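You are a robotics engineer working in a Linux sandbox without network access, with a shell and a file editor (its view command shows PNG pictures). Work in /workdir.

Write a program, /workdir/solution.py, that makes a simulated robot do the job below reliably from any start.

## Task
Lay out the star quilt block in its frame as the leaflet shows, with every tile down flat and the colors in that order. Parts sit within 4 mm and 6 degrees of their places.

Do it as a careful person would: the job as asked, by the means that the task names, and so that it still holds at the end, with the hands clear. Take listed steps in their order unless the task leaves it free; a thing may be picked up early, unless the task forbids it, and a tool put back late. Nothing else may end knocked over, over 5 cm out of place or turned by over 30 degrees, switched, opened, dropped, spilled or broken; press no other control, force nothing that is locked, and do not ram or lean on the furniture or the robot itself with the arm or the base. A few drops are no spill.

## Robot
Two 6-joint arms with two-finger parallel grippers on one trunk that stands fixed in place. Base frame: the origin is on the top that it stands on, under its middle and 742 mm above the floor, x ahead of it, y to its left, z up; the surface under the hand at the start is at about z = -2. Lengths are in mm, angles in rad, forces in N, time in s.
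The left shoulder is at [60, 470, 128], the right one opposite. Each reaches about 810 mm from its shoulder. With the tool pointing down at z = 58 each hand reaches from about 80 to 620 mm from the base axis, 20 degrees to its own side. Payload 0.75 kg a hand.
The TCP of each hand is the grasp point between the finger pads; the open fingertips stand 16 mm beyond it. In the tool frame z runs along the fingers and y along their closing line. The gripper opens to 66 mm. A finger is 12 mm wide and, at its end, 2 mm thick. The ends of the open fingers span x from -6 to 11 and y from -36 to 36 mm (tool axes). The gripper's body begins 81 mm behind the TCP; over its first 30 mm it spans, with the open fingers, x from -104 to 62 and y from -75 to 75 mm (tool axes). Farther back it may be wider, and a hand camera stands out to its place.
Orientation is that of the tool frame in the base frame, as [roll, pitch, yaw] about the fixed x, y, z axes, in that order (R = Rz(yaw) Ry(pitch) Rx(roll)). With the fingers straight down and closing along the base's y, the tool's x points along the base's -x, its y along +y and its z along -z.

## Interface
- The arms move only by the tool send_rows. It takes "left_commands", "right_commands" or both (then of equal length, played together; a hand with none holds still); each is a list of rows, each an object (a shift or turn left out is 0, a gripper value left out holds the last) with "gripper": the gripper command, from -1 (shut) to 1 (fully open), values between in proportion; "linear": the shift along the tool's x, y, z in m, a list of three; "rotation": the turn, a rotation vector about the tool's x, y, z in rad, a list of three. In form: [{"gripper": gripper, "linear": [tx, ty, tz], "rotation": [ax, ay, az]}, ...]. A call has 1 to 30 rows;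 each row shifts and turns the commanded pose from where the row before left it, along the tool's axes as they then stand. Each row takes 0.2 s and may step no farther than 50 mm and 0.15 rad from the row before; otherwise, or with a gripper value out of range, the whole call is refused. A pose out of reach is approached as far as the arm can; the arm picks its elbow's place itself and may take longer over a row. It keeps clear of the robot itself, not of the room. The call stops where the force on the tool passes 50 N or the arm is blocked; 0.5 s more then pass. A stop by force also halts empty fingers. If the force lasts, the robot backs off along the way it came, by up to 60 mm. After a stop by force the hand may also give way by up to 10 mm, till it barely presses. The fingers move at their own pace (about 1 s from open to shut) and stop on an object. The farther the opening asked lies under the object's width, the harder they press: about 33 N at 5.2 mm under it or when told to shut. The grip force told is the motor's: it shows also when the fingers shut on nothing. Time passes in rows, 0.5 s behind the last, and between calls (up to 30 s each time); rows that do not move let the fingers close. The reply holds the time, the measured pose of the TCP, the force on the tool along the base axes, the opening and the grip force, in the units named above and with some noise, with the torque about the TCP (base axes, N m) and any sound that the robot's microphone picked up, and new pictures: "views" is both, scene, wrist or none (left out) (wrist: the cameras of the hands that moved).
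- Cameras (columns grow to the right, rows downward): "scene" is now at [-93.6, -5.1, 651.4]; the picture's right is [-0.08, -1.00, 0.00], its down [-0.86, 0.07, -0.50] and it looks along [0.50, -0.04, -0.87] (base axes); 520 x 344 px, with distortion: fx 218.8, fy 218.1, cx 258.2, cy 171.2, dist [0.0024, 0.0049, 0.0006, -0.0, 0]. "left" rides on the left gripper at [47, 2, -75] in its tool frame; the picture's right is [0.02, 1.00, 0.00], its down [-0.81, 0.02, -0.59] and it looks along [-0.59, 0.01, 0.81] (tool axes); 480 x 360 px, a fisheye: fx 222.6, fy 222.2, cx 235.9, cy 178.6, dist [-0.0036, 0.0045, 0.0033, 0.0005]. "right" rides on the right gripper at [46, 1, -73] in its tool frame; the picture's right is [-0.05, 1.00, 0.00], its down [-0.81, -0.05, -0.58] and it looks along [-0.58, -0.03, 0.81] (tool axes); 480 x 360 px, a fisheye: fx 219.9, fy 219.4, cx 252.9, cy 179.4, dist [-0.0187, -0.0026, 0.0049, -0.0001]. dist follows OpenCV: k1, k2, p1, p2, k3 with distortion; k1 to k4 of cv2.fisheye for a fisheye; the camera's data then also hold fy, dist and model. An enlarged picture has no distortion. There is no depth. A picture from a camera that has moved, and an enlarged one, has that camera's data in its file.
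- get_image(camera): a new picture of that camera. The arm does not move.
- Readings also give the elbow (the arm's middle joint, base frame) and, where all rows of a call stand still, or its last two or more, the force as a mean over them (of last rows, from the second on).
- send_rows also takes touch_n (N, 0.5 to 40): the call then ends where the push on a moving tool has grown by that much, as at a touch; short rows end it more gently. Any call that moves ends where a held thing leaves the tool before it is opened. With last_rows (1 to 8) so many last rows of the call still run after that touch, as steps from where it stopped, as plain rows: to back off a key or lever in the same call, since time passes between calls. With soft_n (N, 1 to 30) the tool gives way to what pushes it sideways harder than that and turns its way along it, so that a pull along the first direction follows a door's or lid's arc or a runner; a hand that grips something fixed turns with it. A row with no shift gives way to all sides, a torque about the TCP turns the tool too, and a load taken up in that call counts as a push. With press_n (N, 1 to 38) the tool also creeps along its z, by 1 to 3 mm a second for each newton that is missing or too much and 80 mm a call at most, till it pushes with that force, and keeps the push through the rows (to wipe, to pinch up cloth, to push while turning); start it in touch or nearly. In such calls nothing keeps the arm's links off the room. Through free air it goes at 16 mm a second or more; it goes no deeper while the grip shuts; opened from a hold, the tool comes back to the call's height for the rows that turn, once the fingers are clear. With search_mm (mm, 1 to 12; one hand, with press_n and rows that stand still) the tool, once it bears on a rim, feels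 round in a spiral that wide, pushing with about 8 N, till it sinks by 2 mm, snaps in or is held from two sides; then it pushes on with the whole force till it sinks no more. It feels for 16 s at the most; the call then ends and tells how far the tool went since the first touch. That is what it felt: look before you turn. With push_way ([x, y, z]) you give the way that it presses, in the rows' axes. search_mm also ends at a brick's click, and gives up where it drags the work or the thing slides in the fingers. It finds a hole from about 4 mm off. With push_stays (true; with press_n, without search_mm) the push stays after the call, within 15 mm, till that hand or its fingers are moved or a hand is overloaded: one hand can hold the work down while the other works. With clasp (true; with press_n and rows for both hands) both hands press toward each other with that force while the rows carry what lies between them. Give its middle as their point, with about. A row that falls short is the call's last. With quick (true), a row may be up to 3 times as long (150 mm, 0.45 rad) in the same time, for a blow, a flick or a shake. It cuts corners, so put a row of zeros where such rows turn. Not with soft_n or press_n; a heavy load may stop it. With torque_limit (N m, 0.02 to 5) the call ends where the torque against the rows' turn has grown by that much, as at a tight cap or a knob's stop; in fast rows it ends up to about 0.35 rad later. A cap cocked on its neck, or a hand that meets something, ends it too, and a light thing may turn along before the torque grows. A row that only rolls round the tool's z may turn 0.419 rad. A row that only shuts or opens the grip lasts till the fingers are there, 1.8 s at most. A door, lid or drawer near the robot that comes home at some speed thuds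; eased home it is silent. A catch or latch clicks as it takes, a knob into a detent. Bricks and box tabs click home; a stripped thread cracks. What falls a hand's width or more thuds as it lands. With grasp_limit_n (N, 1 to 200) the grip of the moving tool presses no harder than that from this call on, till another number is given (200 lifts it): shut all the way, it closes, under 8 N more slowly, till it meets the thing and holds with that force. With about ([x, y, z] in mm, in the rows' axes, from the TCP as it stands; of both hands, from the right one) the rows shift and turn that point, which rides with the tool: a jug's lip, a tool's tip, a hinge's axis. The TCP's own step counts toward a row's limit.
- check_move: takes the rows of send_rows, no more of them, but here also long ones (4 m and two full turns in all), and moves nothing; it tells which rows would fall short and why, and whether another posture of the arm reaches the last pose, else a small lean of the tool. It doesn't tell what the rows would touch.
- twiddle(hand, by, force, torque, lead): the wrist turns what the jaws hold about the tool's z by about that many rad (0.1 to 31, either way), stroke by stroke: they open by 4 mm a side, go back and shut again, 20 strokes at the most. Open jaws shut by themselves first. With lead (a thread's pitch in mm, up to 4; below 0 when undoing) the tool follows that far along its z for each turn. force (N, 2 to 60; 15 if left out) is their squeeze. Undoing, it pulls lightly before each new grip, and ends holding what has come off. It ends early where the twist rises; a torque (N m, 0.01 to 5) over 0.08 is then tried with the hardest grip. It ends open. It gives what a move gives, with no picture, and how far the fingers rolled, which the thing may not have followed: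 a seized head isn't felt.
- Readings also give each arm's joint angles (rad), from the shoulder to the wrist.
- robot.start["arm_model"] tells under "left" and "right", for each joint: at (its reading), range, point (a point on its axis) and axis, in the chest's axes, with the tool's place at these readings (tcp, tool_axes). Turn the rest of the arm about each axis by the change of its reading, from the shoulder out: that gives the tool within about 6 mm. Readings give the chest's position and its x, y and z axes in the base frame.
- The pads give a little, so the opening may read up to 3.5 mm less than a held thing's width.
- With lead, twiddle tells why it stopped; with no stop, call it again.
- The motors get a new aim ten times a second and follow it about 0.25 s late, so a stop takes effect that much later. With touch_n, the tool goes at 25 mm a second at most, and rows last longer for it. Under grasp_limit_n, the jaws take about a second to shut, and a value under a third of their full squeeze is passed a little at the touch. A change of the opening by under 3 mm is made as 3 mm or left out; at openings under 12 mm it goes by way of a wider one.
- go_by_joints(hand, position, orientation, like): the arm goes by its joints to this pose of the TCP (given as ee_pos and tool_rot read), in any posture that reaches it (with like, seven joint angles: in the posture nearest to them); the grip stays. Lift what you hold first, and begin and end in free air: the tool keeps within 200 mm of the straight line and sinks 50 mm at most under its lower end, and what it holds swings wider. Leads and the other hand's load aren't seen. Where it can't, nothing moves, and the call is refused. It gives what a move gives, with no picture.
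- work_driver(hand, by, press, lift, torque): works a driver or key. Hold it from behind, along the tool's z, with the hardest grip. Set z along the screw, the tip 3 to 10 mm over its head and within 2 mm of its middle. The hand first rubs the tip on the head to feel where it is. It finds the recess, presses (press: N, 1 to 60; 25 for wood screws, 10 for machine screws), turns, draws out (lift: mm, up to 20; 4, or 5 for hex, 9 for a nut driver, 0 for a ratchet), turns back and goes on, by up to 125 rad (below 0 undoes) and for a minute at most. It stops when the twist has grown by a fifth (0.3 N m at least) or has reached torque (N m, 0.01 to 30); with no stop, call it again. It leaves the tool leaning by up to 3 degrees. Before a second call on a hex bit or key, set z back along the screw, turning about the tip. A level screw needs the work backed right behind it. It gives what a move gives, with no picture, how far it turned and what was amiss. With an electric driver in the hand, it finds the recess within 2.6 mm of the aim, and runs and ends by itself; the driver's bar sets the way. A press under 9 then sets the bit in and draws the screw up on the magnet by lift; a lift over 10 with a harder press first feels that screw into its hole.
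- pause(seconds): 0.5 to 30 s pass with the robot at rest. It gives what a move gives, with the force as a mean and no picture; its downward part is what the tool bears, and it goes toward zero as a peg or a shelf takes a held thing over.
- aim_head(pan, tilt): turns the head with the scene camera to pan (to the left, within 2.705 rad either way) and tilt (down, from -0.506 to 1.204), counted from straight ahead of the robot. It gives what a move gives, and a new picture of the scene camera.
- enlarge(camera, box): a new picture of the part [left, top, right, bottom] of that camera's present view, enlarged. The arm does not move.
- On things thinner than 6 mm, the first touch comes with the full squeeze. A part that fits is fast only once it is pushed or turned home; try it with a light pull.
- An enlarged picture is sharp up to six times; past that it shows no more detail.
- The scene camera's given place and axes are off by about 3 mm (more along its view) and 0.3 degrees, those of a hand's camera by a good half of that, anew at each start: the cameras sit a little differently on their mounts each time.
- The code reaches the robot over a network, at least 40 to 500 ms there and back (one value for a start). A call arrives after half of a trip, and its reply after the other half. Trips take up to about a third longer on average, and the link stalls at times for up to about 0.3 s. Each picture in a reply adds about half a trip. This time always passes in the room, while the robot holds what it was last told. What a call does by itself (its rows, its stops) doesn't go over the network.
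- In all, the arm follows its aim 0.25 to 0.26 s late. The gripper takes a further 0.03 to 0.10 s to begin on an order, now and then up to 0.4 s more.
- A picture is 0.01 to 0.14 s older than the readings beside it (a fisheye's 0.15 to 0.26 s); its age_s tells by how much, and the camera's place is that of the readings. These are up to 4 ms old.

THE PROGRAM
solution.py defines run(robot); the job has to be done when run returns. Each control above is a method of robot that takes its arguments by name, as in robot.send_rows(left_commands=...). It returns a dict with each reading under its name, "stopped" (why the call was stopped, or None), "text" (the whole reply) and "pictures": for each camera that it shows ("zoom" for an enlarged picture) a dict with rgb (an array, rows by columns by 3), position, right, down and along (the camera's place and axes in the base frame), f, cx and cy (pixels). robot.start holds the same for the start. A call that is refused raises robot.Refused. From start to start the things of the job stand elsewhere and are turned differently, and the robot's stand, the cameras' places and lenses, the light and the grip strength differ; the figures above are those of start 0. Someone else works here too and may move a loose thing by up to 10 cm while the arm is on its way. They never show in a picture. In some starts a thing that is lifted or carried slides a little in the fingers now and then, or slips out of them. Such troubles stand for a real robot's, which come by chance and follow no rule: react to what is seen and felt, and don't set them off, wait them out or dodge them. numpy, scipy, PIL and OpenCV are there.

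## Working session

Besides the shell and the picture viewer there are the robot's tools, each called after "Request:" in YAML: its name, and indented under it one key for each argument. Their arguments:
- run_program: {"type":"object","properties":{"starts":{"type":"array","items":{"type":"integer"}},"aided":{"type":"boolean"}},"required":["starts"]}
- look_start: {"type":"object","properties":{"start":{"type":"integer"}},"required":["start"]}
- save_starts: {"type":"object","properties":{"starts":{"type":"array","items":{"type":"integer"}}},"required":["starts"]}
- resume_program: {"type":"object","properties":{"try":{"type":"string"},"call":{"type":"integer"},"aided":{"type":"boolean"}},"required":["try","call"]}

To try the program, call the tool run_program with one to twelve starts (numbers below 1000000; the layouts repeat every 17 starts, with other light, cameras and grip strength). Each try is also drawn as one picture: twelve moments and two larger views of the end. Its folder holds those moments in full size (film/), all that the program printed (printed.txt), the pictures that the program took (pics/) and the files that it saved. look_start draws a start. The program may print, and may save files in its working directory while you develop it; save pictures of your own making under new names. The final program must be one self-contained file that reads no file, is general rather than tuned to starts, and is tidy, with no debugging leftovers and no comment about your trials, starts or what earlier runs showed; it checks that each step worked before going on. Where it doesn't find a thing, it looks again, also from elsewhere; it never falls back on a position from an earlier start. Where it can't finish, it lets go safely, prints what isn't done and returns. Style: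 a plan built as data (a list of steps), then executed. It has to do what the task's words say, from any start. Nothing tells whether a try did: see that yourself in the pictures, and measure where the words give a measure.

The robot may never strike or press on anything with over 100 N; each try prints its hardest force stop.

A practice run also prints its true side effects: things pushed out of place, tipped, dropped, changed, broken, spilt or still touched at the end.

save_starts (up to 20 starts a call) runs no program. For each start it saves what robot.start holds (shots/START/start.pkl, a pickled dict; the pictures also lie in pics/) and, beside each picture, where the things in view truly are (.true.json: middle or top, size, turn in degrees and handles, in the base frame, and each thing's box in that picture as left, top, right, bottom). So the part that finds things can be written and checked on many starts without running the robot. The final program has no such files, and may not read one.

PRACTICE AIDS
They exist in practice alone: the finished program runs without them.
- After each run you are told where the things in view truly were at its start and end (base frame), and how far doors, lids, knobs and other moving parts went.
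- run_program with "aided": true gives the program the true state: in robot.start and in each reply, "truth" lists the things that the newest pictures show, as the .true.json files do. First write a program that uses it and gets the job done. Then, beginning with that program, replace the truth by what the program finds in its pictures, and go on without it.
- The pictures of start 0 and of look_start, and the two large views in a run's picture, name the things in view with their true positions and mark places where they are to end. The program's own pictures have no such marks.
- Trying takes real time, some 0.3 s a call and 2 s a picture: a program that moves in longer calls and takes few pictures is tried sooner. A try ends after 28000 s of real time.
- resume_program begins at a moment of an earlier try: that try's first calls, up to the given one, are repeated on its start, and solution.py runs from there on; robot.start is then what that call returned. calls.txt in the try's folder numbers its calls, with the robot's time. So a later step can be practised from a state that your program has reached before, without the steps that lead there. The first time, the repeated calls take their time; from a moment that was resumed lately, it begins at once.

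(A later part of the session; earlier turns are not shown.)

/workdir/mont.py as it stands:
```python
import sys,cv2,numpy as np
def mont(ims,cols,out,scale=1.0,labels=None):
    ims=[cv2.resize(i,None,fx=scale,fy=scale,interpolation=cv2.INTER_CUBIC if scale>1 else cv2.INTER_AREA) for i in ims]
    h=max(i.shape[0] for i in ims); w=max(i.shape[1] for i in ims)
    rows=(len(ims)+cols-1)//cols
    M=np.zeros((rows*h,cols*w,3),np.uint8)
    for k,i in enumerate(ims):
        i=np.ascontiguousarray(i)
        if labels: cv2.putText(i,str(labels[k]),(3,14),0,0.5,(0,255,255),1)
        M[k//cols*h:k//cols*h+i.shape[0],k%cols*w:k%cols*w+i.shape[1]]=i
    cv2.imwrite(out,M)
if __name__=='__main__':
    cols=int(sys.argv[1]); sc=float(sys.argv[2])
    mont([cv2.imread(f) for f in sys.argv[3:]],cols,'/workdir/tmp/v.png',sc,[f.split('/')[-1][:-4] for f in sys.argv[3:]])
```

Request:
run_program:
  starts: [0,1,2,3,4,5,6,7,8,9,10,11]

```text
start 0: the program ran to its end; ended at 8 s after 33 calls; force stops 0; side effects: none; picture: runs/004_start0/film.png
truly, at the start (base frame, mm): diamond tile middle [378.0, -192.0, 19.0], turned -8.0 degrees; diamond tile middle [181.0, 148.0, 19.0], turned -175.0 degrees; diamond tile middle [380.0, 175.0, 19.0], turned 104.0 degrees; diamond tile middle [87.0, -215.0, 10.0], turned -50.0 degrees; diamond tile middle [447.0, -250.0, 19.0], turned -116.0 degrees; diamond tile middle [431.0, 171.0, 19.0], turned -119.0 degrees; diamond tile middle [305.0, 181.0, 19.0], turned -84.0 degrees; diamond tile middle [286.0, -247.0, 19.0], turned 171.0 degrees; triangle tile middle [311.0, 300.0, 19.0], turned -79.0 degrees; triangle tile middle [272.0, 431.0, 10.0], turned 5.0 degrees; triangle tile middle [297.0, -333.0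, 19.0], turned 109.0 degrees; triangle tile middle [361.0, -341.0, 19.0], turned -77.0 degrees; square tile middle [105.0, 254.0, 10.0], turned 171.0 degrees; square tile middle [432.0, 307.0, 19.0], turned 47.0 degrees; square tile middle [206.0, -468.0, 10.0], turned -14.0 degrees; square tile middle [507.0, -401.0, 16.0], turned -53.0 degrees
truly, at the end (base frame, mm): diamond tile middle [378.0, -192.0, 19.0], turned -8.0 degrees; diamond tile middle [181.0, 148.0, 19.0], turned -175.0 degrees; diamond tile middle [380.0, 175.0, 19.0], turned 104.0 degrees; diamond tile middle [87.0, -215.0, 10.0], turned -50.0 degrees; diamond tile middle [447.0, -250.0, 19.0], turned -116.0 degrees; diamond tile middle [431.0, 171.0, 19.0], turned -119.0 degrees; diamond tile middle [305.0, 181.0, 19.0], turned -84.0 degrees; diamond tile middle [286.0, -247.0, 19.0], turned 171.0 degrees; triangle tile middle [311.0, 300.0, 19.0], turned -79.0 degrees; triangle tile middle [272.0, 431.0, 10.0], turned 5.0 degrees; triangle tile middle [297.0, -333.0, 19.0], turned 109.0 degrees; triangle tile middle [361.0, -341.0, 19.0], turned -77.0 degrees; square tile middle [105.0, 254.0, 10.0], turned 171.0 degrees; square tile middle [432.0, 307.0, 19.0], turned 47.0 degrees; square tile middle [206.0, -468.0, 10.0], turned -14.0 degrees; square tile middle [507.0, -401.0, 16.0], turned -53.0 degrees
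{'stopped': None, 'text': 'every row is in reach', 'every row is in reach': '', 'pictures': {}}
ok

start 1: the program ran to its end; ended at 17 s after 33 calls; force stops 0; side effects: none; picture: runs/004_start1/film.png
truly, at the start (base frame, mm): diamond tile middle [324.0, 211.0, 17.0], turned 90.0 degrees; diamond tile middle [191.0, 9.0, 12.0], turned 96.0 degrees; diamond tile middle [416.0, -196.0, 17.0], turned -46.0 degrees; diamond tile middle [108.0, -166.0, 7.0], turned 77.0 degrees; diamond tile middle [281.0, 429.0, 7.0], turned 165.0 degrees; diamond tile middle [485.0, -202.0, 17.0], turned 113.0 degrees; diamond tile middle [316.0, -209.0, 17.0], turned -164.0 degrees; diamond tile middle [466.0, 218.0, 17.0], turned -65.0 degrees; triangle tile middle [318.0, 327.0, 17.0], turned -30.0 degrees; triangle tile middle [387.0, 387.0, 17.0], turned -90.0 degrees; triangle tile middle [319.0, -353.0, 17.0], turned 150.0 degrees; triangle tile middle [327.0, -468.0, 7.0], turned -157.0 degrees; square tile middle [54.0, 269.0, 7.0], turned -35.0 degrees; square tile middle [478.0, 417.0, 12.0], turned 88.0 degrees; square tile middle [260.0, -358.0, 17.0], turned -165.0 degrees; square tile middle [502.0, -368.0, 17.0], turned -148.0 degrees
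truly, at the end (base frame, mm): diamond tile middle [324.0, 211.0, 17.0], turned 90.0 degrees; diamond tile middle [191.0, 9.0, 12.0], turned 96.0 degrees; diamond tile middle [416.0, -196.0, 17.0], turned -46.0 degrees; diamond tile middle [108.0, -166.0, 7.0], turned 77.0 degrees; diamond tile middle [281.0, 429.0, 7.0], turned 165.0 degrees; diamond tile middle [485.0, -202.0, 17.0], turned 113.0 degrees; diamond tile middle [316.0, -209.0, 17.0], turned -164.0 degrees; diamond tile middle [466.0, 218.0, 17.0], turned -65.0 degrees; triangle tile middle [318.0, 327.0, 17.0], turned -30.0 degrees; triangle tile middle [387.0, 387.0, 17.0], turned -90.0 degrees; triangle tile middle [319.0, -353.0, 17.0], turned 150.0 degrees; triangle tile middle [327.0, -468.0, 7.0], turned -157.0 degrees; square tile middle [54.0, 269.0, 7.0], turned -35.0 degrees; square tile middle [478.0, 417.0, 12.0], turned 88.0 degrees; square tile middle [260.0, -358.0, 17.0], turned -165.0 degrees; square tile middle [502.0, -368.0, 17.0], turned -148.0 degrees
{'stopped': None, 'text': 'every row is in reach', 'every row is in reach': '', 'pictures': {}}
ok

start 2: the program ran to its end; ended at 16 s after 33 calls; force stops 0; side effects: none; picture: runs/004_start2/film.png
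truly, at the start (base frame, mm): diamond tile middle [537.0, -279.0, 15.0], turned -81.0 degrees; diamond tile middle [133.0, 181.0, 5.0], turned 69.0 degrees; diamond tile middle [455.0, -274.0, 15.0], turned -86.0 degrees; diamond tile middle [253.0, -273.0, 11.0], turned -101.0 degrees; diamond tile middle [342.0, 153.0, 15.0], turned 28.0 degrees; diamond tile middle [494.0, 179.0, 15.0], turned -105.0 degrees; diamond tile middle [332.0, -320.0, 15.0], turned 97.0 degrees; diamond tile middle [430.0, 140.0, 15.0], turned -71.0 degrees; triangle tile middle [357.0, 290.0, 15.0], turned -180.0 degrees; triangle tile middle [309.0, 386.0, 5.0], turned 10.0 degrees; triangle tile middle [403.0, -430.0, 15.0], turned -38.0 degrees; triangle tile middle [544.0, -503.0, 8.0], turned 145.0 degrees; square tile middle [145.0, 296.0, 5.0], turned -100.0 degrees; square tile middle [445.0, 244.0, 15.0], turned -25.0 degrees; square tile middle [319.0, -507.0, 11.0], turned 88.0 degrees; square tile middle [533.0, -409.0, 15.0], turned 72.0 degrees
truly, at the end (base frame, mm): diamond tile middle [537.0, -279.0, 15.0], turned -81.0 degrees; diamond tile middle [133.0, 181.0, 5.0], turned 69.0 degrees; diamond tile middle [455.0, -274.0, 15.0], turned -86.0 degrees; diamond tile middle [253.0, -273.0, 11.0], turned -101.0 degrees; diamond tile middle [342.0, 153.0, 15.0], turned 28.0 degrees; diamond tile middle [494.0, 179.0, 15.0], turned -105.0 degrees; diamond tile middle [332.0, -320.0, 15.0], turned 97.0 degrees; diamond tile middle [430.0, 140.0, 15.0], turned -71.0 degrees; triangle tile middle [357.0, 290.0, 15.0], turned -180.0 degrees; triangle tile middle [309.0, 386.0, 5.0], turned 10.0 degrees; triangle tile middle [403.0, -430.0, 15.0], turned -38.0 degrees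; triangle tile middle [544.0, -503.0, 8.0], turned 145.0 degrees; square tile middle [145.0, 296.0, 5.0], turned -100.0 degrees; square tile middle [445.0, 244.0, 15.0], turned -25.0 degrees; square tile middle [319.0, -507.0, 11.0], turned 88.0 degrees; square tile middle [533.0, -409.0, 15.0], turned 72.0 degrees
{'stopped': None, 'text': 'every row is in reach', 'every row is in reach': '', 'pictures': {}}
ok

start 3: the program ran to its end; ended at 20 s after 33 calls; force stops 0; side effects: none; picture: runs/004_start3/film.png
truly, at the start (base frame, mm): diamond tile middle [569.0, -175.0, 19.0], turned -90.0 degrees; diamond tile middle [337.0, 322.0, 19.0], turned 89.0 degrees; diamond tile middle [463.0, -190.0, 19.0], turned 177.0 degrees; diamond tile middle [235.0, -188.0, 9.0], turned 91.0 degrees; diamond tile middle [276.0, 243.0, 19.0], turned 126.0 degrees; diamond tile middle [514.0, 264.0, 19.0], turned 150.0 degrees; diamond tile middle [366.0, -160.0, 19.0], turned -80.0 degrees; diamond tile middle [424.0, 245.0, 19.0], turned -98.0 degrees; triangle tile middle [362.0, 483.0, 9.0], turned 6.0 degrees; triangle tile middle [481.0, 491.0, 9.0], turned -7.0 degrees; triangle tile middle [358.0, -279.0, 19.0], turned 127.0 degrees; triangle tile middle [445.0, -329.0, 19.0], turned -122.0 degrees; square tile middle [230.0, 404.0, 16.0], turned 121.0 degrees; square tile middle [441.0, 368.0, 19.0], turned 15.0 degrees; square tile middle [288.0, -387.0, 19.0], turned -143.0 degrees; square tile middle [589.0, -400.0, 15.0], turned -168.0 degrees
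truly, at the end (base frame, mm): diamond tile middle [569.0, -175.0, 19.0], turned -90.0 degrees; diamond tile middle [337.0, 322.0, 19.0], turned 89.0 degrees; diamond tile middle [463.0, -190.0, 19.0], turned 177.0 degrees; diamond tile middle [235.0, -188.0, 9.0], turned 91.0 degrees; diamond tile middle [276.0, 243.0, 19.0], turned 126.0 degrees; diamond tile middle [514.0, 264.0, 19.0], turned 150.0 degrees; diamond tile middle [366.0, -160.0, 19.0], turned -80.0 degrees; diamond tile middle [424.0, 245.0, 19.0], turned -98.0 degrees; triangle tile middle [362.0, 483.0, 9.0], turned 6.0 degrees; triangle tile middle [481.0, 491.0, 9.0], turned -7.0 degrees; triangle tile middle [358.0, -279.0, 19.0], turned 127.0 degrees; triangle tile middle [445.0, -329.0, 19.0], turned -122.0 degrees; square tile middle [230.0, 404.0, 16.0], turned 121.0 degrees; square tile middle [441.0, 368.0, 19.0], turned 15.0 degrees; square tile middle [288.0, -387.0, 19.0], turned -143.0 degrees; square tile middle [589.0, -400.0, 15.0], turned -168.0 degrees
{'stopped': None, 'text': 'every row is in reach', 'every row is in reach': '', 'pictures': {}}
ok

start 4: the program ran to its end; ended at 14 s after 33 calls; force stops 0; side effects: none; picture: runs/004_start4/film.png
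truly, at the start (base frame, mm): diamond tile middle [514.0, -134.0, 14.0], turned -88.0 degrees; diamond tile middle [457.0, 164.0, 14.0], turned 41.0 degrees; diamond tile middle [263.0, 264.0, 14.0], turned 142.0 degrees; diamond tile middle [201.0, -206.0, 11.0], turned 50.0 degrees; diamond tile middle [304.0, -229.0, 14.0], turned 90.0 degrees; diamond tile middle [454.0, -240.0, 14.0], turned 109.0 degrees; diamond tile middle [376.0, 178.0, 14.0], turned -119.0 degrees; diamond tile middle [516.0, 158.0, 14.0], turned 82.0 degrees; triangle tile middle [391.0, 261.0, 14.0], turned 160.0 degrees; triangle tile middle [456.0, 382.0, 11.0], turned -90.0 degrees; triangle tile middle [323.0, -368.0, 14.0], turned -21.0 degrees; triangle tile middle [290.0, -476.0, 5.0], turned 142.0 degrees; square tile middle [270.0, 424.0, 5.0], turned -53.0 degrees; square tile middle [549.0, 368.0, 12.0], turned 41.0 degrees; square tile middle [231.0, -361.0, 14.0], turned -90.0 degrees; square tile middle [408.0, -361.0, 14.0], turned -79.0 degrees
truly, at the end (base frame, mm): diamond tile middle [514.0, -134.0, 14.0], turned -88.0 degrees; diamond tile middle [457.0, 164.0, 14.0], turned 41.0 degrees; diamond tile middle [263.0, 264.0, 14.0], turned 142.0 degrees; diamond tile middle [201.0, -206.0, 11.0], turned 50.0 degrees; diamond tile middle [304.0, -229.0, 14.0], turned 90.0 degrees; diamond tile middle [454.0, -240.0, 14.0], turned 109.0 degrees; diamond tile middle [376.0, 178.0, 14.0], turned -119.0 degrees; diamond tile middle [516.0, 158.0, 14.0], turned 82.0 degrees; triangle tile middle [391.0, 261.0, 14.0], turned 160.0 degrees; triangle tile middle [456.0, 382.0, 11.0], turned -90.0 degrees; triangle tile middle [323.0, -368.0, 14.0], turned -21.0 degrees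; triangle tile middle [290.0, -476.0, 5.0], turned 142.0 degrees; square tile middle [270.0, 424.0, 5.0], turned -53.0 degrees; square tile middle [549.0, 368.0, 12.0], turned 41.0 degrees; square tile middle [231.0, -361.0, 14.0], turned -90.0 degrees; square tile middle [408.0, -361.0, 14.0], turned -79.0 degrees
{'stopped': None, 'text': 'every row is in reach', 'every row is in reach': '', 'pictures': {}}
ok

start 5: the program ran to its end; ended at 8 s after 33 calls; force stops 0; side effects: none; picture: runs/004_start5/film.png
truly, at the start (base frame, mm): diamond tile middle [391.0, -311.0, 13.0], turned -135.0 degrees; diamond tile middle [212.0, 329.0, 4.0], turned -101.0 degrees; diamond tile middle [523.0, -112.0, 13.0], turned 85.0 degrees; diamond tile middle [104.0, -203.0, 4.0], turned 166.0 degrees; diamond tile middle [501.0, 42.0, 13.0], turned 103.0 degrees; diamond tile middle [425.0, 72.0, 13.0], turned 92.0 degrees; diamond tile middle [305.0, -355.0, 13.0], turned -110.0 degrees; diamond tile middle [313.0, 99.0, 13.0], turned -115.0 degrees; triangle tile middle [392.0, 273.0, 13.0], turned 94.0 degrees; triangle tile middle [472.0, 306.0, 6.0], turned 79.0 degrees; triangle tile middle [291.0, -498.0, 13.0], turned 71.0 degrees; triangle tile middle [370.0, -479.0, 13.0], turned 87.0 degrees; square tile middle [288.0, 221.0, 13.0], turned 111.0 degrees; square tile middle [521.0, 200.0, 13.0], turned 77.0 degrees; square tile middle [156.0, -105.0, 4.0], turned 161.0 degrees; square tile middle [467.0, -517.0, 13.0], turned 72.0 degrees
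truly, at the end (base frame, mm): diamond tile middle [391.0, -311.0, 13.0], turned -135.0 degrees; diamond tile middle [212.0, 329.0, 4.0], turned -101.0 degrees; diamond tile middle [523.0, -112.0, 13.0], turned 85.0 degrees; diamond tile middle [104.0, -203.0, 4.0], turned 166.0 degrees; diamond tile middle [501.0, 42.0, 13.0], turned 103.0 degrees; diamond tile middle [425.0, 72.0, 13.0], turned 92.0 degrees; diamond tile middle [305.0, -355.0, 13.0], turned -110.0 degrees; diamond tile middle [313.0, 99.0, 13.0], turned -115.0 degrees; triangle tile middle [392.0, 273.0, 13.0], turned 94.0 degrees; triangle tile middle [472.0, 306.0, 6.0], turned 79.0 degrees; triangle tile middle [291.0, -498.0, 13.0], turned 71.0 degrees; triangle tile middle [370.0, -479.0, 13.0], turned 87.0 degrees; square tile middle [288.0, 221.0, 13.0], turned 111.0 degrees; square tile middle [521.0, 200.0, 13.0], turned 77.0 degrees; square tile middle [156.0, -105.0, 4.0], turned 161.0 degrees; square tile middle [467.0, -517.0, 13.0], turned 72.0 degrees
{'stopped': None, 'text': 'every row is in reach', 'every row is in reach': '', 'pictures': {}}
ok

start 6: the program ran to its end; ended at 15 s after 33 calls; force stops 0; side effects: none; picture: runs/004_start6/film.png
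truly, at the start (base frame, mm): diamond tile middle [526.0, -237.0, 18.0], turned 114.0 degrees; diamond tile middle [147.0, -12.0, 8.0], turned 129.0 degrees; diamond tile middle [430.0, 144.0, 18.0], turned 106.0 degrees; diamond tile middle [121.0, -277.0, 8.0], turned 31.0 degrees; diamond tile middle [402.0, -271.0, 18.0], turned 153.0 degrees; diamond tile middle [347.0, 145.0, 18.0], turned 44.0 degrees; diamond tile middle [256.0, 182.0, 18.0], turned 31.0 degrees; diamond tile middle [470.0, -252.0, 18.0], turned -55.0 degrees; triangle tile middle [244.0, 302.0, 18.0], turned -29.0 degrees; triangle tile middle [367.0, 270.0, 18.0], turned -13.0 degrees; triangle tile middle [423.0, -447.0, 18.0], turned 159.0 degrees; triangle tile middle [500.0, -386.0, 18.0], turned 94.0 degrees; square tile middle [119.0, 337.0, 8.0], turned 114.0 degrees; square tile middle [427.0, 375.0, 15.0], turned 47.0 degrees; square tile middle [363.0, -499.0, 14.0], turned 78.0 degrees; square tile middle [576.0, -408.0, 18.0], turned 48.0 degrees
truly, at the end (base frame, mm): diamond tile middle [526.0, -237.0, 18.0], turned 114.0 degrees; diamond tile middle [147.0, -12.0, 8.0], turned 129.0 degrees; diamond tile middle [430.0, 144.0, 18.0], turned 106.0 degrees; diamond tile middle [121.0, -277.0, 8.0], turned 31.0 degrees; diamond tile middle [402.0, -271.0, 18.0], turned 153.0 degrees; diamond tile middle [347.0, 145.0, 18.0], turned 44.0 degrees; diamond tile middle [256.0, 182.0, 18.0], turned 31.0 degrees; diamond tile middle [470.0, -252.0, 18.0], turned -55.0 degrees; triangle tile middle [244.0, 302.0, 18.0], turned -29.0 degrees; triangle tile middle [367.0, 270.0, 18.0], turned -13.0 degrees; triangle tile middle [423.0, -447.0, 18.0], turned 159.0 degrees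; triangle tile middle [500.0, -386.0, 18.0], turned 94.0 degrees; square tile middle [119.0, 337.0, 8.0], turned 114.0 degrees; square tile middle [427.0, 375.0, 15.0], turned 47.0 degrees; square tile middle [363.0, -499.0, 14.0], turned 78.0 degrees; square tile middle [576.0, -408.0, 18.0], turned 48.0 degrees
{'stopped': None, 'text': 'every row is in reach', 'every row is in reach': '', 'pictures': {}}
ok

start 7: the program ran to its end; ended at 21 s after 33 calls; force stops 0; side effects: none; picture: runs/004_start7/film.png
truly, at the start (base frame, mm): diamond tile middle [394.0, -166.0, 18.0], turned -58.0 degrees; diamond tile middle [191.0, 261.0, 15.0], turned -12.0 degrees; diamond tile middle [486.0, 236.0, 18.0], turned 99.0 degrees; diamond tile middle [193.0, -168.0, 15.0], turned -125.0 degrees; diamond tile middle [305.0, 268.0, 18.0], turned 85.0 degrees; diamond tile middle [312.0, -149.0, 18.0], turned 147.0 degrees; diamond tile middle [458.0, -121.0, 18.0], turned 57.0 degrees; diamond tile middle [403.0, 303.0, 18.0], turned -53.0 degrees; triangle tile middle [312.0, 519.0, 8.0], turned 46.0 degrees; triangle tile middle [465.0, 396.0, 18.0], turned 28.0 degrees; triangle tile middle [508.0, -373.0, 8.0], turned 10.0 degrees; triangle tile middle [377.0, -378.0, 8.0], turned -1.0 degrees; square tile middle [201.0, 415.0, 15.0], turned -5.0 degrees; square tile middle [533.0, 506.0, 8.0], turned 106.0 degrees; square tile middle [198.0, -353.0, 15.0], turned 121.0 degrees; square tile middle [380.0, -306.0, 18.0], turned 169.0 degrees
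truly, at the end (base frame, mm): diamond tile middle [394.0, -166.0, 18.0], turned -58.0 degrees; diamond tile middle [191.0, 261.0, 15.0], turned -12.0 degrees; diamond tile middle [486.0, 236.0, 18.0], turned 99.0 degrees; diamond tile middle [193.0, -168.0, 15.0], turned -125.0 degrees; diamond tile middle [305.0, 268.0, 18.0], turned 85.0 degrees; diamond tile middle [312.0, -149.0, 18.0], turned 147.0 degrees; diamond tile middle [458.0, -121.0, 18.0], turned 57.0 degrees; diamond tile middle [403.0, 303.0, 18.0], turned -53.0 degrees; triangle tile middle [312.0, 519.0, 8.0], turned 46.0 degrees; triangle tile middle [465.0, 396.0, 18.0], turned 28.0 degrees; triangle tile middle [508.0, -373.0, 8.0], turned 10.0 degrees; triangle tile middle [377.0, -378.0, 8.0], turned -1.0 degrees; square tile middle [201.0, 415.0, 15.0], turned -5.0 degrees; square tile middle [533.0, 506.0, 8.0], turned 106.0 degrees; square tile middle [198.0, -353.0, 15.0], turned 121.0 degrees; square tile middle [380.0, -306.0, 18.0], turned 169.0 degrees
{'stopped': None, 'text': 'every row is in reach', 'every row is in reach': '', 'pictures': {}}
ok

start 8: the program ran to its end; ended at 13 s after 33 calls; force stops 0; side effects: none; picture: runs/004_start8/film.png
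truly, at the start (base frame, mm): diamond tile middle [407.0, -156.0, 17.0], turned -83.0 degrees; diamond tile middle [302.0, 344.0, 17.0], turned -48.0 degrees; diamond tile middle [482.0, -182.0, 17.0], turned 116.0 degrees; diamond tile middle [110.0, -140.0, 8.0], turned 140.0 degrees; diamond tile middle [550.0, 94.0, 17.0], turned 88.0 degrees; diamond tile middle [389.0, 257.0, 17.0], turned 102.0 degrees; diamond tile middle [331.0, -165.0, 17.0], turned 117.0 degrees; diamond tile middle [476.0, 256.0, 17.0], turned 96.0 degrees; triangle tile middle [412.0, 426.0, 17.0], turned 48.0 degrees; triangle tile middle [502.0, 472.0, 11.0], turned 68.0 degrees; triangle tile middle [325.0, -290.0, 17.0], turned -80.0 degrees; triangle tile middle [385.0, -295.0, 17.0], turned 80.0 degrees; square tile middle [339.0, 458.0, 17.0], turned -161.0 degrees; square tile middle [630.0, 469.0, 8.0], turned -100.0 degrees; square tile middle [180.0, -366.0, 8.0], turned 143.0 degrees; square tile middle [467.0, -351.0, 17.0], turned 177.0 degrees
truly, at the end (base frame, mm): diamond tile middle [407.0, -156.0, 17.0], turned -83.0 degrees; diamond tile middle [302.0, 344.0, 17.0], turned -48.0 degrees; diamond tile middle [482.0, -182.0, 17.0], turned 116.0 degrees; diamond tile middle [110.0, -140.0, 8.0], turned 140.0 degrees; diamond tile middle [550.0, 94.0, 17.0], turned 88.0 degrees; diamond tile middle [389.0, 257.0, 17.0], turned 102.0 degrees; diamond tile middle [331.0, -165.0, 17.0], turned 117.0 degrees; diamond tile middle [476.0, 256.0, 17.0], turned 96.0 degrees; triangle tile middle [412.0, 426.0, 17.0], turned 48.0 degrees; triangle tile middle [502.0, 472.0, 11.0], turned 68.0 degrees; triangle tile middle [325.0, -290.0, 17.0], turned -80.0 degrees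; triangle tile middle [385.0, -295.0, 17.0], turned 80.0 degrees; square tile middle [339.0, 458.0, 17.0], turned -161.0 degrees; square tile middle [630.0, 469.0, 8.0], turned -100.0 degrees; square tile middle [180.0, -366.0, 8.0], turned 143.0 degrees; square tile middle [467.0, -351.0, 17.0], turned 177.0 degrees
{'stopped': None, 'text': 'every row is in reach', 'every row is in reach': '', 'pictures': {}}
ok

start 9: the program ran to its end; ended at 14 s after 33 calls; force stops 0; side effects: none; picture: runs/004_start9/film.png
truly, at the start (base frame, mm): diamond tile middle [373.0, -238.0, 20.0], turned 58.0 degrees; diamond tile middle [298.0, -259.0, 20.0], turned -47.0 degrees; diamond tile middle [195.0, 341.0, 20.0], turned -69.0 degrees; diamond tile middle [127.0, -141.0, 11.0], turned 81.0 degrees; diamond tile middle [438.0, 182.0, 20.0], turned -38.0 degrees; diamond tile middle [460.0, -246.0, 20.0], turned -46.0 degrees; diamond tile middle [303.0, 205.0, 20.0], turned 125.0 degrees; diamond tile middle [362.0, 186.0, 20.0], turned -99.0 degrees; triangle tile middle [342.0, 328.0, 20.0], turned -31.0 degrees; triangle tile middle [392.0, 426.0, 12.0], turned 35.0 degrees; triangle tile middle [521.0, -445.0, 17.0], turned 48.0 degrees; triangle tile middle [296.0, -482.0, 11.0], turned -157.0 degrees; square tile middle [157.0, 236.0, 16.0], turned -177.0 degrees; square tile middle [516.0, 404.0, 15.0], turned -46.0 degrees; square tile middle [208.0, -469.0, 16.0], turned -173.0 degrees; square tile middle [404.0, -373.0, 20.0], turned -53.0 degrees
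truly, at the end (base frame, mm): diamond tile middle [373.0, -238.0, 20.0], turned 58.0 degrees; diamond tile middle [298.0, -259.0, 20.0], turned -47.0 degrees; diamond tile middle [195.0, 341.0, 20.0], turned -69.0 degrees; diamond tile middle [127.0, -141.0, 11.0], turned 81.0 degrees; diamond tile middle [438.0, 182.0, 20.0], turned -38.0 degrees; diamond tile middle [460.0, -246.0, 20.0], turned -46.0 degrees; diamond tile middle [303.0, 205.0, 20.0], turned 125.0 degrees; diamond tile middle [362.0, 186.0, 20.0], turned -99.0 degrees; triangle tile middle [342.0, 328.0, 20.0], turned -31.0 degrees; triangle tile middle [392.0, 426.0, 12.0], turned 35.0 degrees; triangle tile middle [521.0, -445.0, 17.0], turned 48.0 degrees; triangle tile middle [296.0, -482.0, 11.0], turned -157.0 degrees; square tile middle [157.0, 236.0, 16.0], turned -177.0 degrees; square tile middle [516.0, 404.0, 15.0], turned -46.0 degrees; square tile middle [208.0, -469.0, 16.0], turned -173.0 degrees; square tile middle [404.0, -373.0, 20.0], turned -53.0 degrees
{'stopped': None, 'text': 'every row is in reach', 'every row is in reach': '', 'pictures': {}}
ok

start 10: the program ran to its end; ended at 21 s after 33 calls; force stops 0; side effects: none; picture: runs/004_start10/film.png
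truly, at the start (base frame, mm): diamond tile middle [343.0, -267.0, 12.0], turned -68.0 degrees; diamond tile middle [140.0, 137.0, 2.0], turned -140.0 degrees; diamond tile middle [380.0, 267.0, 12.0], turned 117.0 degrees; diamond tile middle [444.0, -118.0, 12.0], turned 90.0 degrees; diamond tile middle [309.0, 252.0, 12.0], turned 105.0 degrees; diamond tile middle [468.0, 278.0, 12.0], turned -119.0 degrees; diamond tile middle [389.0, -153.0, 12.0], turned 84.0 degrees; diamond tile middle [518.0, -115.0, 12.0], turned -24.0 degrees; triangle tile middle [298.0, 389.0, 12.0], turned -60.0 degrees; triangle tile middle [355.0, 421.0, 12.0], turned -62.0 degrees; triangle tile middle [402.0, -251.0, 12.0], turned 112.0 degrees; triangle tile middle [473.0, -359.0, 2.0], turned -12.0 degrees; square tile middle [107.0, 269.0, 2.0], turned 170.0 degrees; square tile middle [429.0, 475.0, 12.0], turned -21.0 degrees; square tile middle [340.0, -387.0, 2.0], turned 78.0 degrees; square tile middle [620.0, -324.0, 2.0], turned -151.0 degrees
truly, at the end (base frame, mm): diamond tile middle [343.0, -267.0, 12.0], turned -68.0 degrees; diamond tile middle [140.0, 137.0, 2.0], turned -140.0 degrees; diamond tile middle [380.0, 267.0, 12.0], turned 117.0 degrees; diamond tile middle [444.0, -118.0, 12.0], turned 90.0 degrees; diamond tile middle [309.0, 252.0, 12.0], turned 105.0 degrees; diamond tile middle [468.0, 278.0, 12.0], turned -119.0 degrees; diamond tile middle [389.0, -153.0, 12.0], turned 84.0 degrees; diamond tile middle [518.0, -115.0, 12.0], turned -24.0 degrees; triangle tile middle [298.0, 389.0, 12.0], turned -60.0 degrees; triangle tile middle [355.0, 421.0, 12.0], turned -62.0 degrees; triangle tile middle [402.0, -251.0, 12.0], turned 112.0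 degrees; triangle tile middle [473.0, -359.0, 2.0], turned -12.0 degrees; square tile middle [107.0, 269.0, 2.0], turned 170.0 degrees; square tile middle [429.0, 475.0, 12.0], turned -21.0 degrees; square tile middle [340.0, -387.0, 2.0], turned 78.0 degrees; square tile middle [620.0, -324.0, 2.0], turned -151.0 degrees
{'stopped': None, 'text': 'every row is in reach', 'every row is in reach': '', 'pictures': {}}
ok

start 11: the program ran to its end; ended at 7 s after 33 calls; force stops 0; side effects: none; picture: runs/004_start11/film.png
truly, at the start (base frame, mm): diamond tile middle [303.0, -239.0, 20.0], turned 101.0 degrees; diamond tile middle [122.0, 127.0, 10.0], turned 147.0 degrees; diamond tile middle [478.0, 193.0, 20.0], turned -117.0 degrees; diamond tile middle [90.0, -172.0, 10.0], turned 82.0 degrees; diamond tile middle [317.0, 182.0, 20.0], turned -63.0 degrees; diamond tile middle [472.0, -257.0, 20.0], turned -141.0 degrees; diamond tile middle [418.0, 166.0, 20.0], turned 92.0 degrees; diamond tile middle [396.0, -244.0, 20.0], turned -141.0 degrees; triangle tile middle [291.0, 286.0, 20.0], turned 17.0 degrees; triangle tile middle [416.0, 408.0, 13.0], turned 24.0 degrees; triangle tile middle [325.0, -416.0, 20.0], turned 150.0 degrees; triangle tile middle [405.0, -479.0, 15.0], turned 84.0 degrees; square tile middle [220.0, 322.0, 19.0], turned -97.0 degrees; square tile middle [556.0, 357.0, 16.0], turned -179.0 degrees; square tile middle [276.0, -448.0, 20.0], turned -79.0 degrees; square tile middle [490.0, -443.0, 20.0], turned -111.0 degrees
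truly, at the end (base frame, mm): diamond tile middle [303.0, -239.0, 20.0], turned 101.0 degrees; diamond tile middle [122.0, 127.0, 10.0], turned 147.0 degrees; diamond tile middle [478.0, 193.0, 20.0], turned -117.0 degrees; diamond tile middle [90.0, -172.0, 10.0], turned 82.0 degrees; diamond tile middle [317.0, 182.0, 20.0], turned -63.0 degrees; diamond tile middle [472.0, -257.0, 20.0], turned -141.0 degrees; diamond tile middle [418.0, 166.0, 20.0], turned 92.0 degrees; diamond tile middle [396.0, -244.0, 20.0], turned -141.0 degrees; triangle tile middle [291.0, 286.0, 20.0], turned 17.0 degrees; triangle tile middle [416.0, 408.0, 13.0], turned 24.0 degrees; triangle tile middle [325.0, -416.0, 20.0], turned 150.0 degrees; triangle tile middle [405.0, -479.0, 15.0], turned 84.0 degrees; square tile middle [220.0, 322.0, 19.0], turned -97.0 degrees; square tile middle [556.0, 357.0, 16.0], turned -179.0 degrees; square tile middle [276.0, -448.0, 20.0], turned -79.0 degrees; square tile middle [490.0, -443.0, 20.0], turned -111.0 degrees
{'stopped': None, 'text': 'every row is in reach', 'every row is in reach': '', 'pictures': {}}
ok
```

```bash
cd /workdir; cat > dev.py <<'EOF'
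import json,glob,cv2,numpy as np,pickle,os
from mont import mont
np.set_printoptions(precision=2,suppress=True,linewidth=170)
def load(f):
    if f.endswith('.png') or f.endswith('.json'): f=f.rsplit('.',1)[0]
    d=json.load(open(f+'.json'))
    for k in ('position','right','down','along','dist'):
        if k in d: d[k]=np.array(d[k],float)
    d['rgb']=np.ascontiguousarray(cv2.imread(f+'.png')[:,:,::-1]); d['file']=f
    return d
def truth(s): return json.load(open(f'/workdir/shots/{s}/pics/000_scene.true.json'))['things']
def show(ims,cols=2,scale=1,labels=None,out='/workdir/tmp/v.png'):
    mont([(i[:,:,::-1] if i.ndim==3 else np.dstack([i]*3)).astype(np.uint8) for i in ims],cols,out,scale,labels)
def stitch(ps,f=1300):
    bx=[(-p['cx']/p['f'],-p['cy']/p['f'],(p['rgb'].shape[1]-p['cx'])/p['f'],(p['rgb'].shape[0]-p['cy'])/p['f']) for p in ps]
    bx=np.array(bx)*f; x0,y0=bx[:,:2].min(0); x1,y1=bx[:,2:].max(0)
    M=np.zeros((int(y1-y0),int(x1-x0),3),np.uint8)
    for p in ps:
        k=f/p['f']; A=np.array([[k,0,-k*p['cx']-x0],[0,k,-k*p['cy']-y0]])
        cv2.warpAffine(p['rgb'],A,M.shape[1::-1],M,borderMode=cv2.BORDER_TRANSPARENT)
    return dict(ps[0],rgb=M,f=f,cx=-x0,cy=-y0)
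EOF
python3 -c "
from dev import *
ims=[]
for s in range(12):
    ps=[load(f) for f in sorted(glob.glob(f'runs/004_start{s}/pics/*zoom.png'))]
    m=stitch(ps); cv2.imwrite(f'tmp/mos{s}.png',m['rgb'][:,:,::-1])
    t=np.array([x['centre'] for x in truth(s)]); y=(t[:,1].max()+t[:,1].min())/2
    d=np.array([590,y,90])-m['position']; z=d@m['along']; u=int(m['cx']+m['f']*(d@m['right'])/z); v=int(m['cy']+m['f']*(d@m['down'])/z)
    ims.append(m['rgb'][max(0,v-230):v+200,u-420:u+420])
show(ims,3,0.75,list(range(12)))
print(m['rgb'].shape)
"
```

```text
(1499, 2023, 3)
```

View /workdir/tmp/v.png

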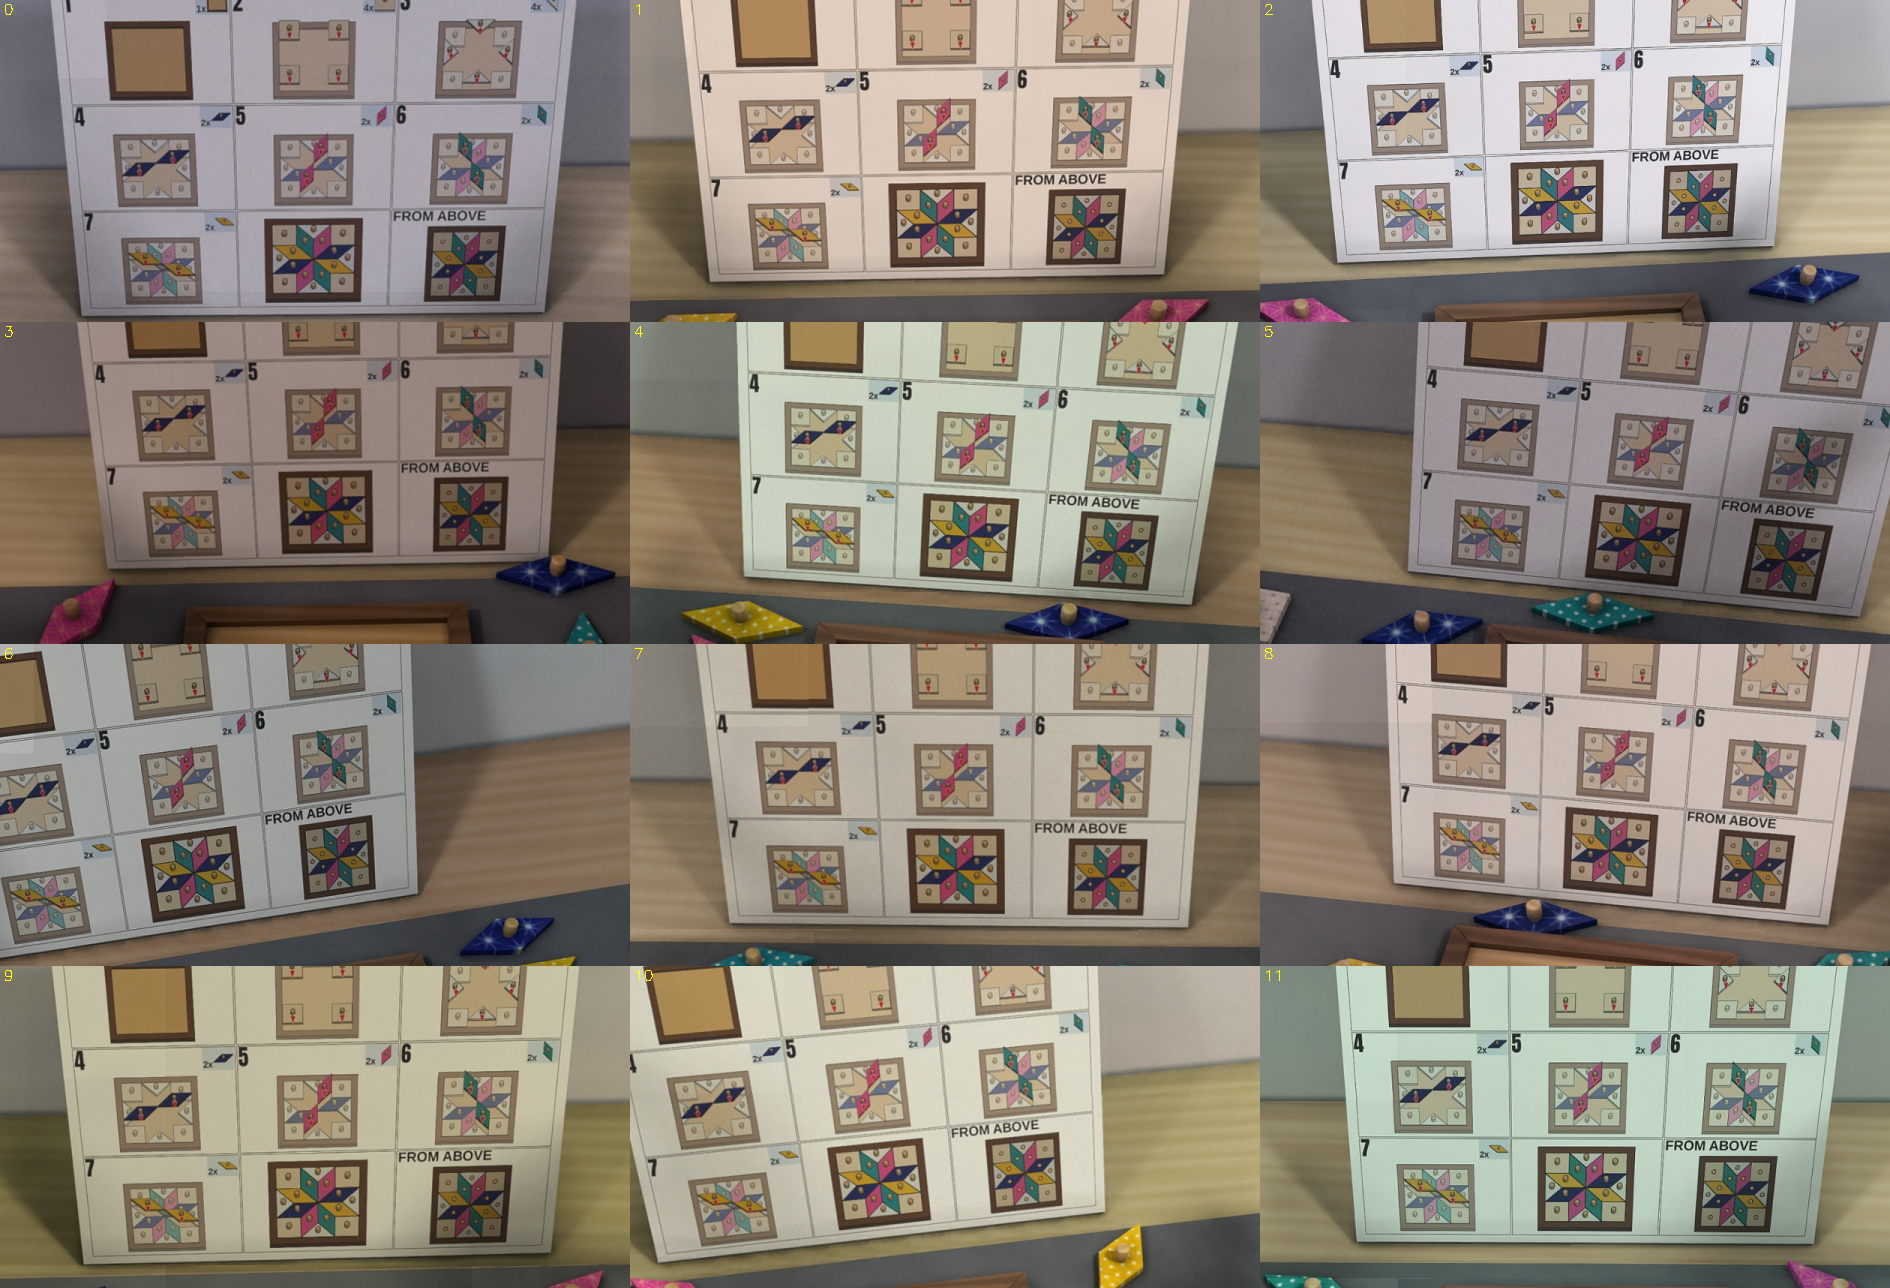

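View /workdir/tmp/mos11.png

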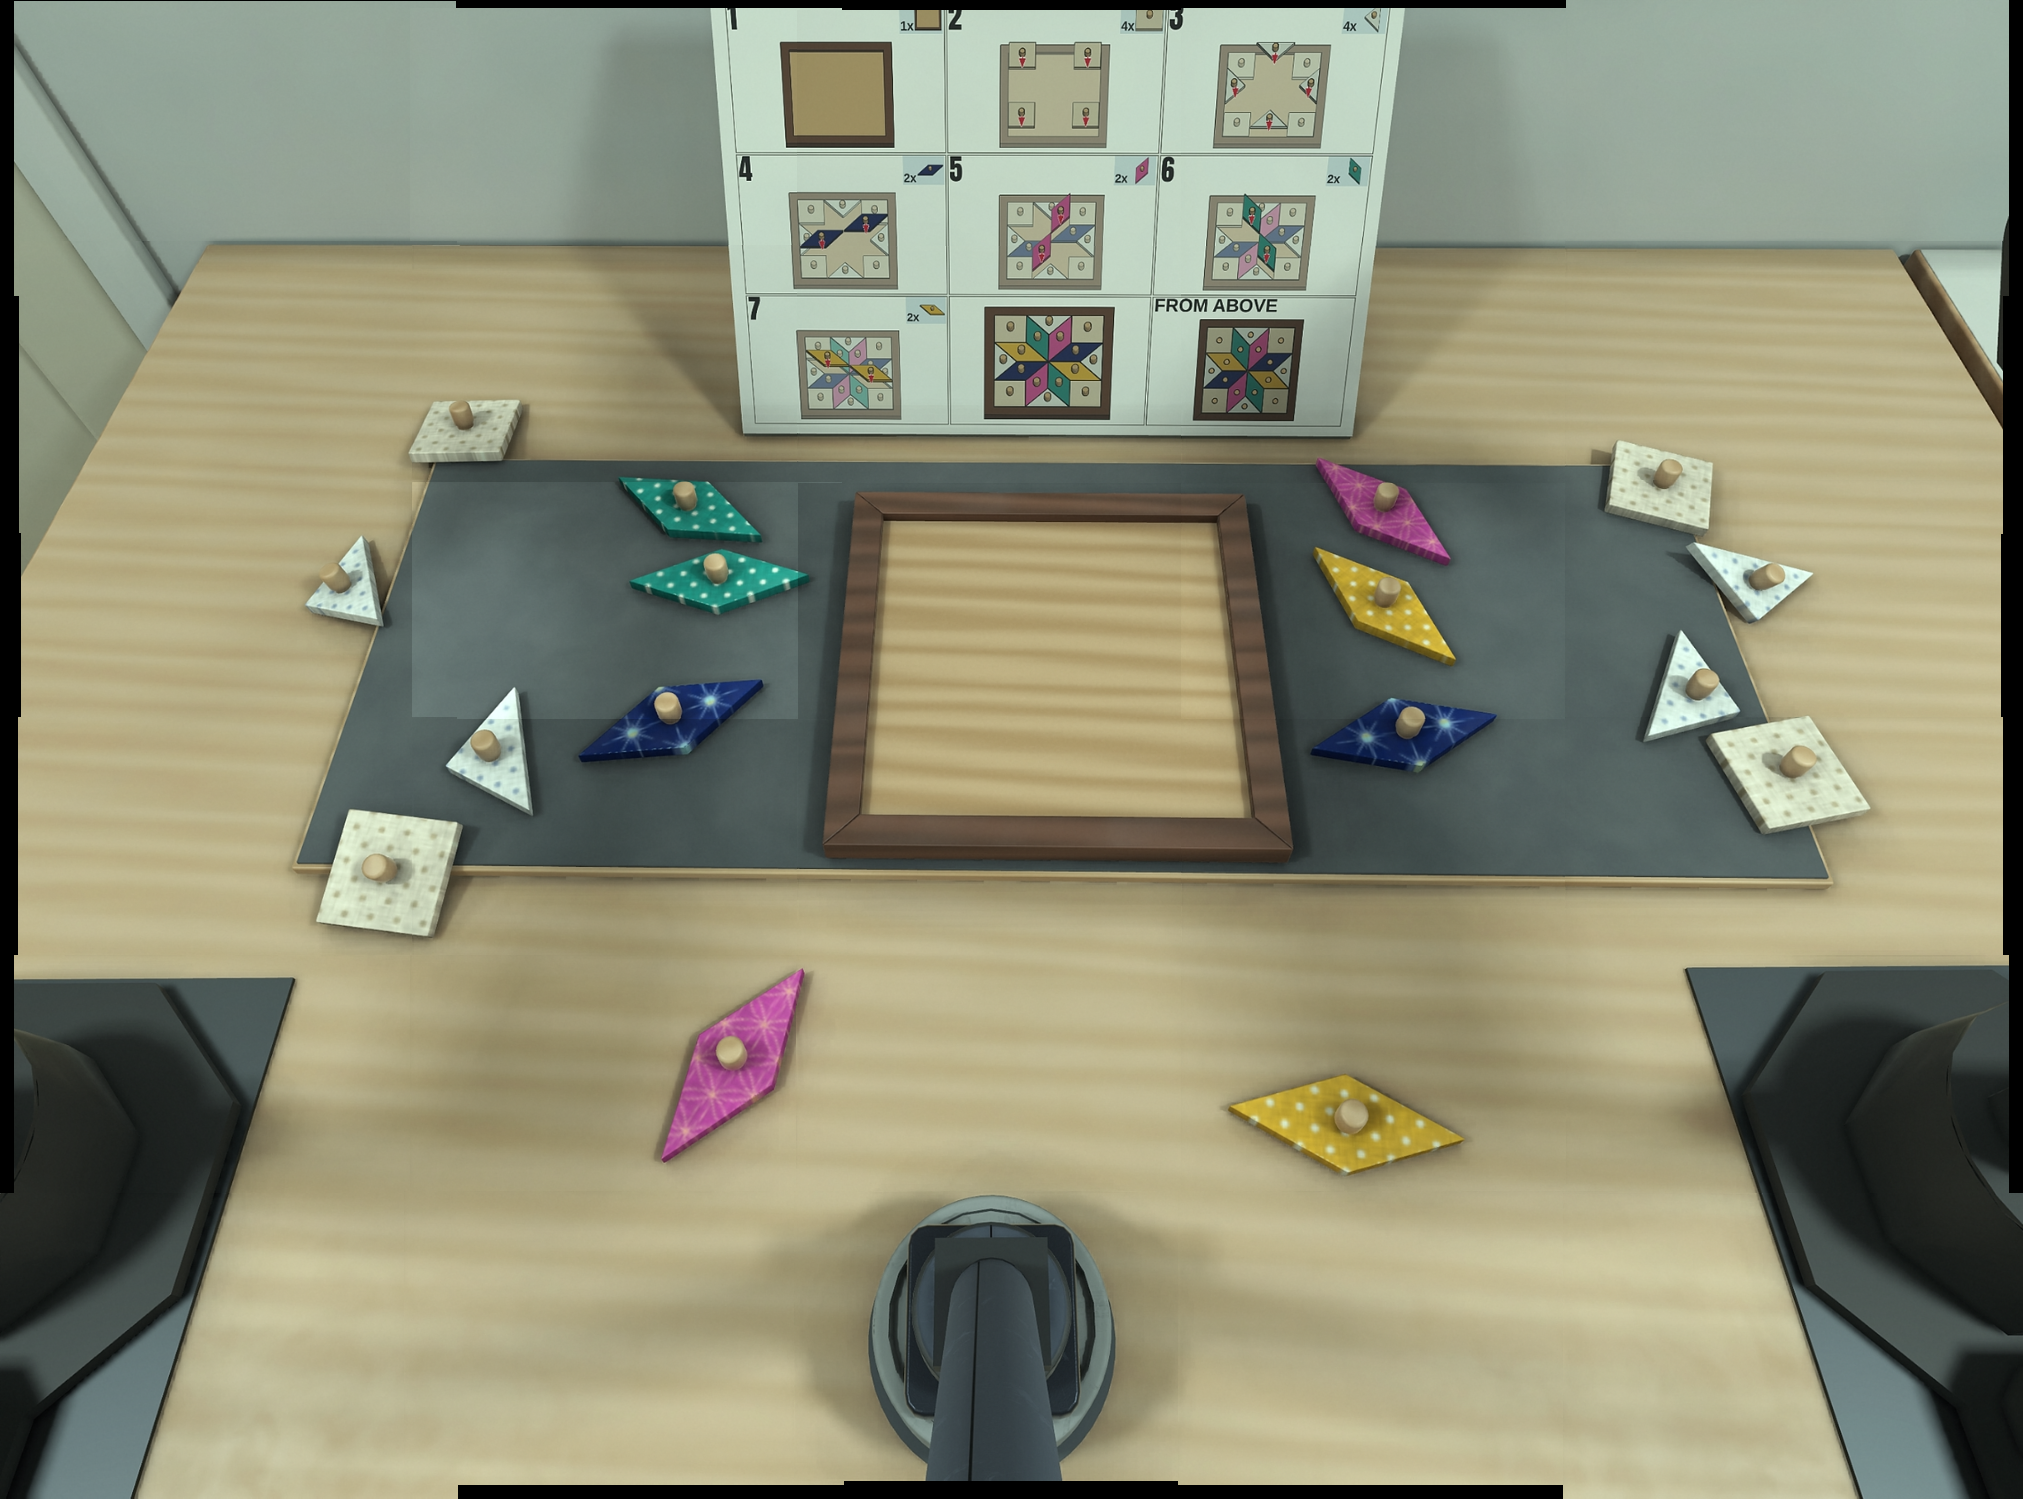

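```bash
cd /workdir; cat > solution.py <<'EOF'
import numpy as np, pickle, time
from scipy.spatial.transform import Rotation as Rot
DOWN=np.diag([-1.,1,-1])
def Rz(a): return Rot.from_rotvec([0,0,a]).as_matrix()
def run(robot):
    log=[]; n=[0]
    r=robot.start
    cmd={h:[np.array(r[h+'_ee_pos']),DOWN.copy()] for h in ('left','right')}
    def call(name,tag,**k):
        t=time.time(); r=getattr(robot,name)(**k); n[0]+=1
        log.append(dict({a:b for a,b in r.items() if a!='pictures'},n=n[0],tag=tag,cmd={h:[c[0].copy(),c[1].copy()] for h,c in cmd.items()},dt=time.time()-t,pics=list(r['pictures'])))
        return r
    def go(h,p,R,tag,g=None,views='none',still=0,step=30):
        p0,R0=cmd[h]; p=np.array(p,float)
        w=Rot.from_matrix(R0.T@R).as_rotvec()
        N=int(max(1,np.ceil(np.linalg.norm(p-p0)/step),np.ceil(np.linalg.norm(w)/.14)))
        rows=[]
        for i in range(N):
            Ri=R0@Rot.from_rotvec(w*i/N).as_matrix()
            rows.append(dict(linear=list(Ri.T@(p-p0)/N/1000),rotation=list(w/N)))
        rows+=[dict(linear=[0,0,0]) for _ in range(still)]
        if g is not None: rows[0]['gripper']=g
        cmd[h]=[p,R]
        return call('send_rows',tag,**{h+'_commands':rows},views=views)
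    go('right',[330,-470,280],DOWN,'park')
    go('left',[330,470,280],DOWN,'park')
    call('aim_head','head',pan=0,tilt=0.95)
    call('enlarge','frame',camera='scene',box=[200,136,330,222])
    go('left',[380,0,120],DOWN,'a',g=-0.5,views='wrist')
    p=np.array([380,0,70.])
    go('left',p,DOWN,'a',views='wrist')
    go('left',p,DOWN,'still',views='wrist',still=5)
    for ax in range(3):
        for k,s in enumerate([1]*8+[-1]*12):
            p=p.copy(); p[ax]+=s*.5
            go('left',p,DOWN,'step%d'%ax,views='wrist' if k%2 else 'none')
    for h,sg in (('left',1),('right',-1)):
        for yaw in (0,-.8,-1.6,-2.4,-1.6,0,.8,1.6,0):
            go(h,[380,-20,80],Rz(yaw*sg)@DOWN,'yaw',views='wrist',still=2,g=0)
        for q in ([320,50,80],[450,50,80],[450,-90,80],[320,-90,80],[320,-20,160],[317,182*sg,90],[291,286*sg,90],[220,322*sg,90],[416,408*sg,90],[556,357*sg,90],[122,127*sg,90]):
            go(h,q,Rz(-.7*sg)@DOWN,'pos',views='wrist',still=2)
        go(h,[200,200*sg,120],DOWN,'shut',g=-1,views='wrist',still=5)
        call('enlarge','shut',camera=h,box=[180,90,300,210])
        go(h,[330,470*sg,280],DOWN,'park')
    pickle.dump(log,open('log.pkl','wb'))
EOF
```

```text
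(no output)
```

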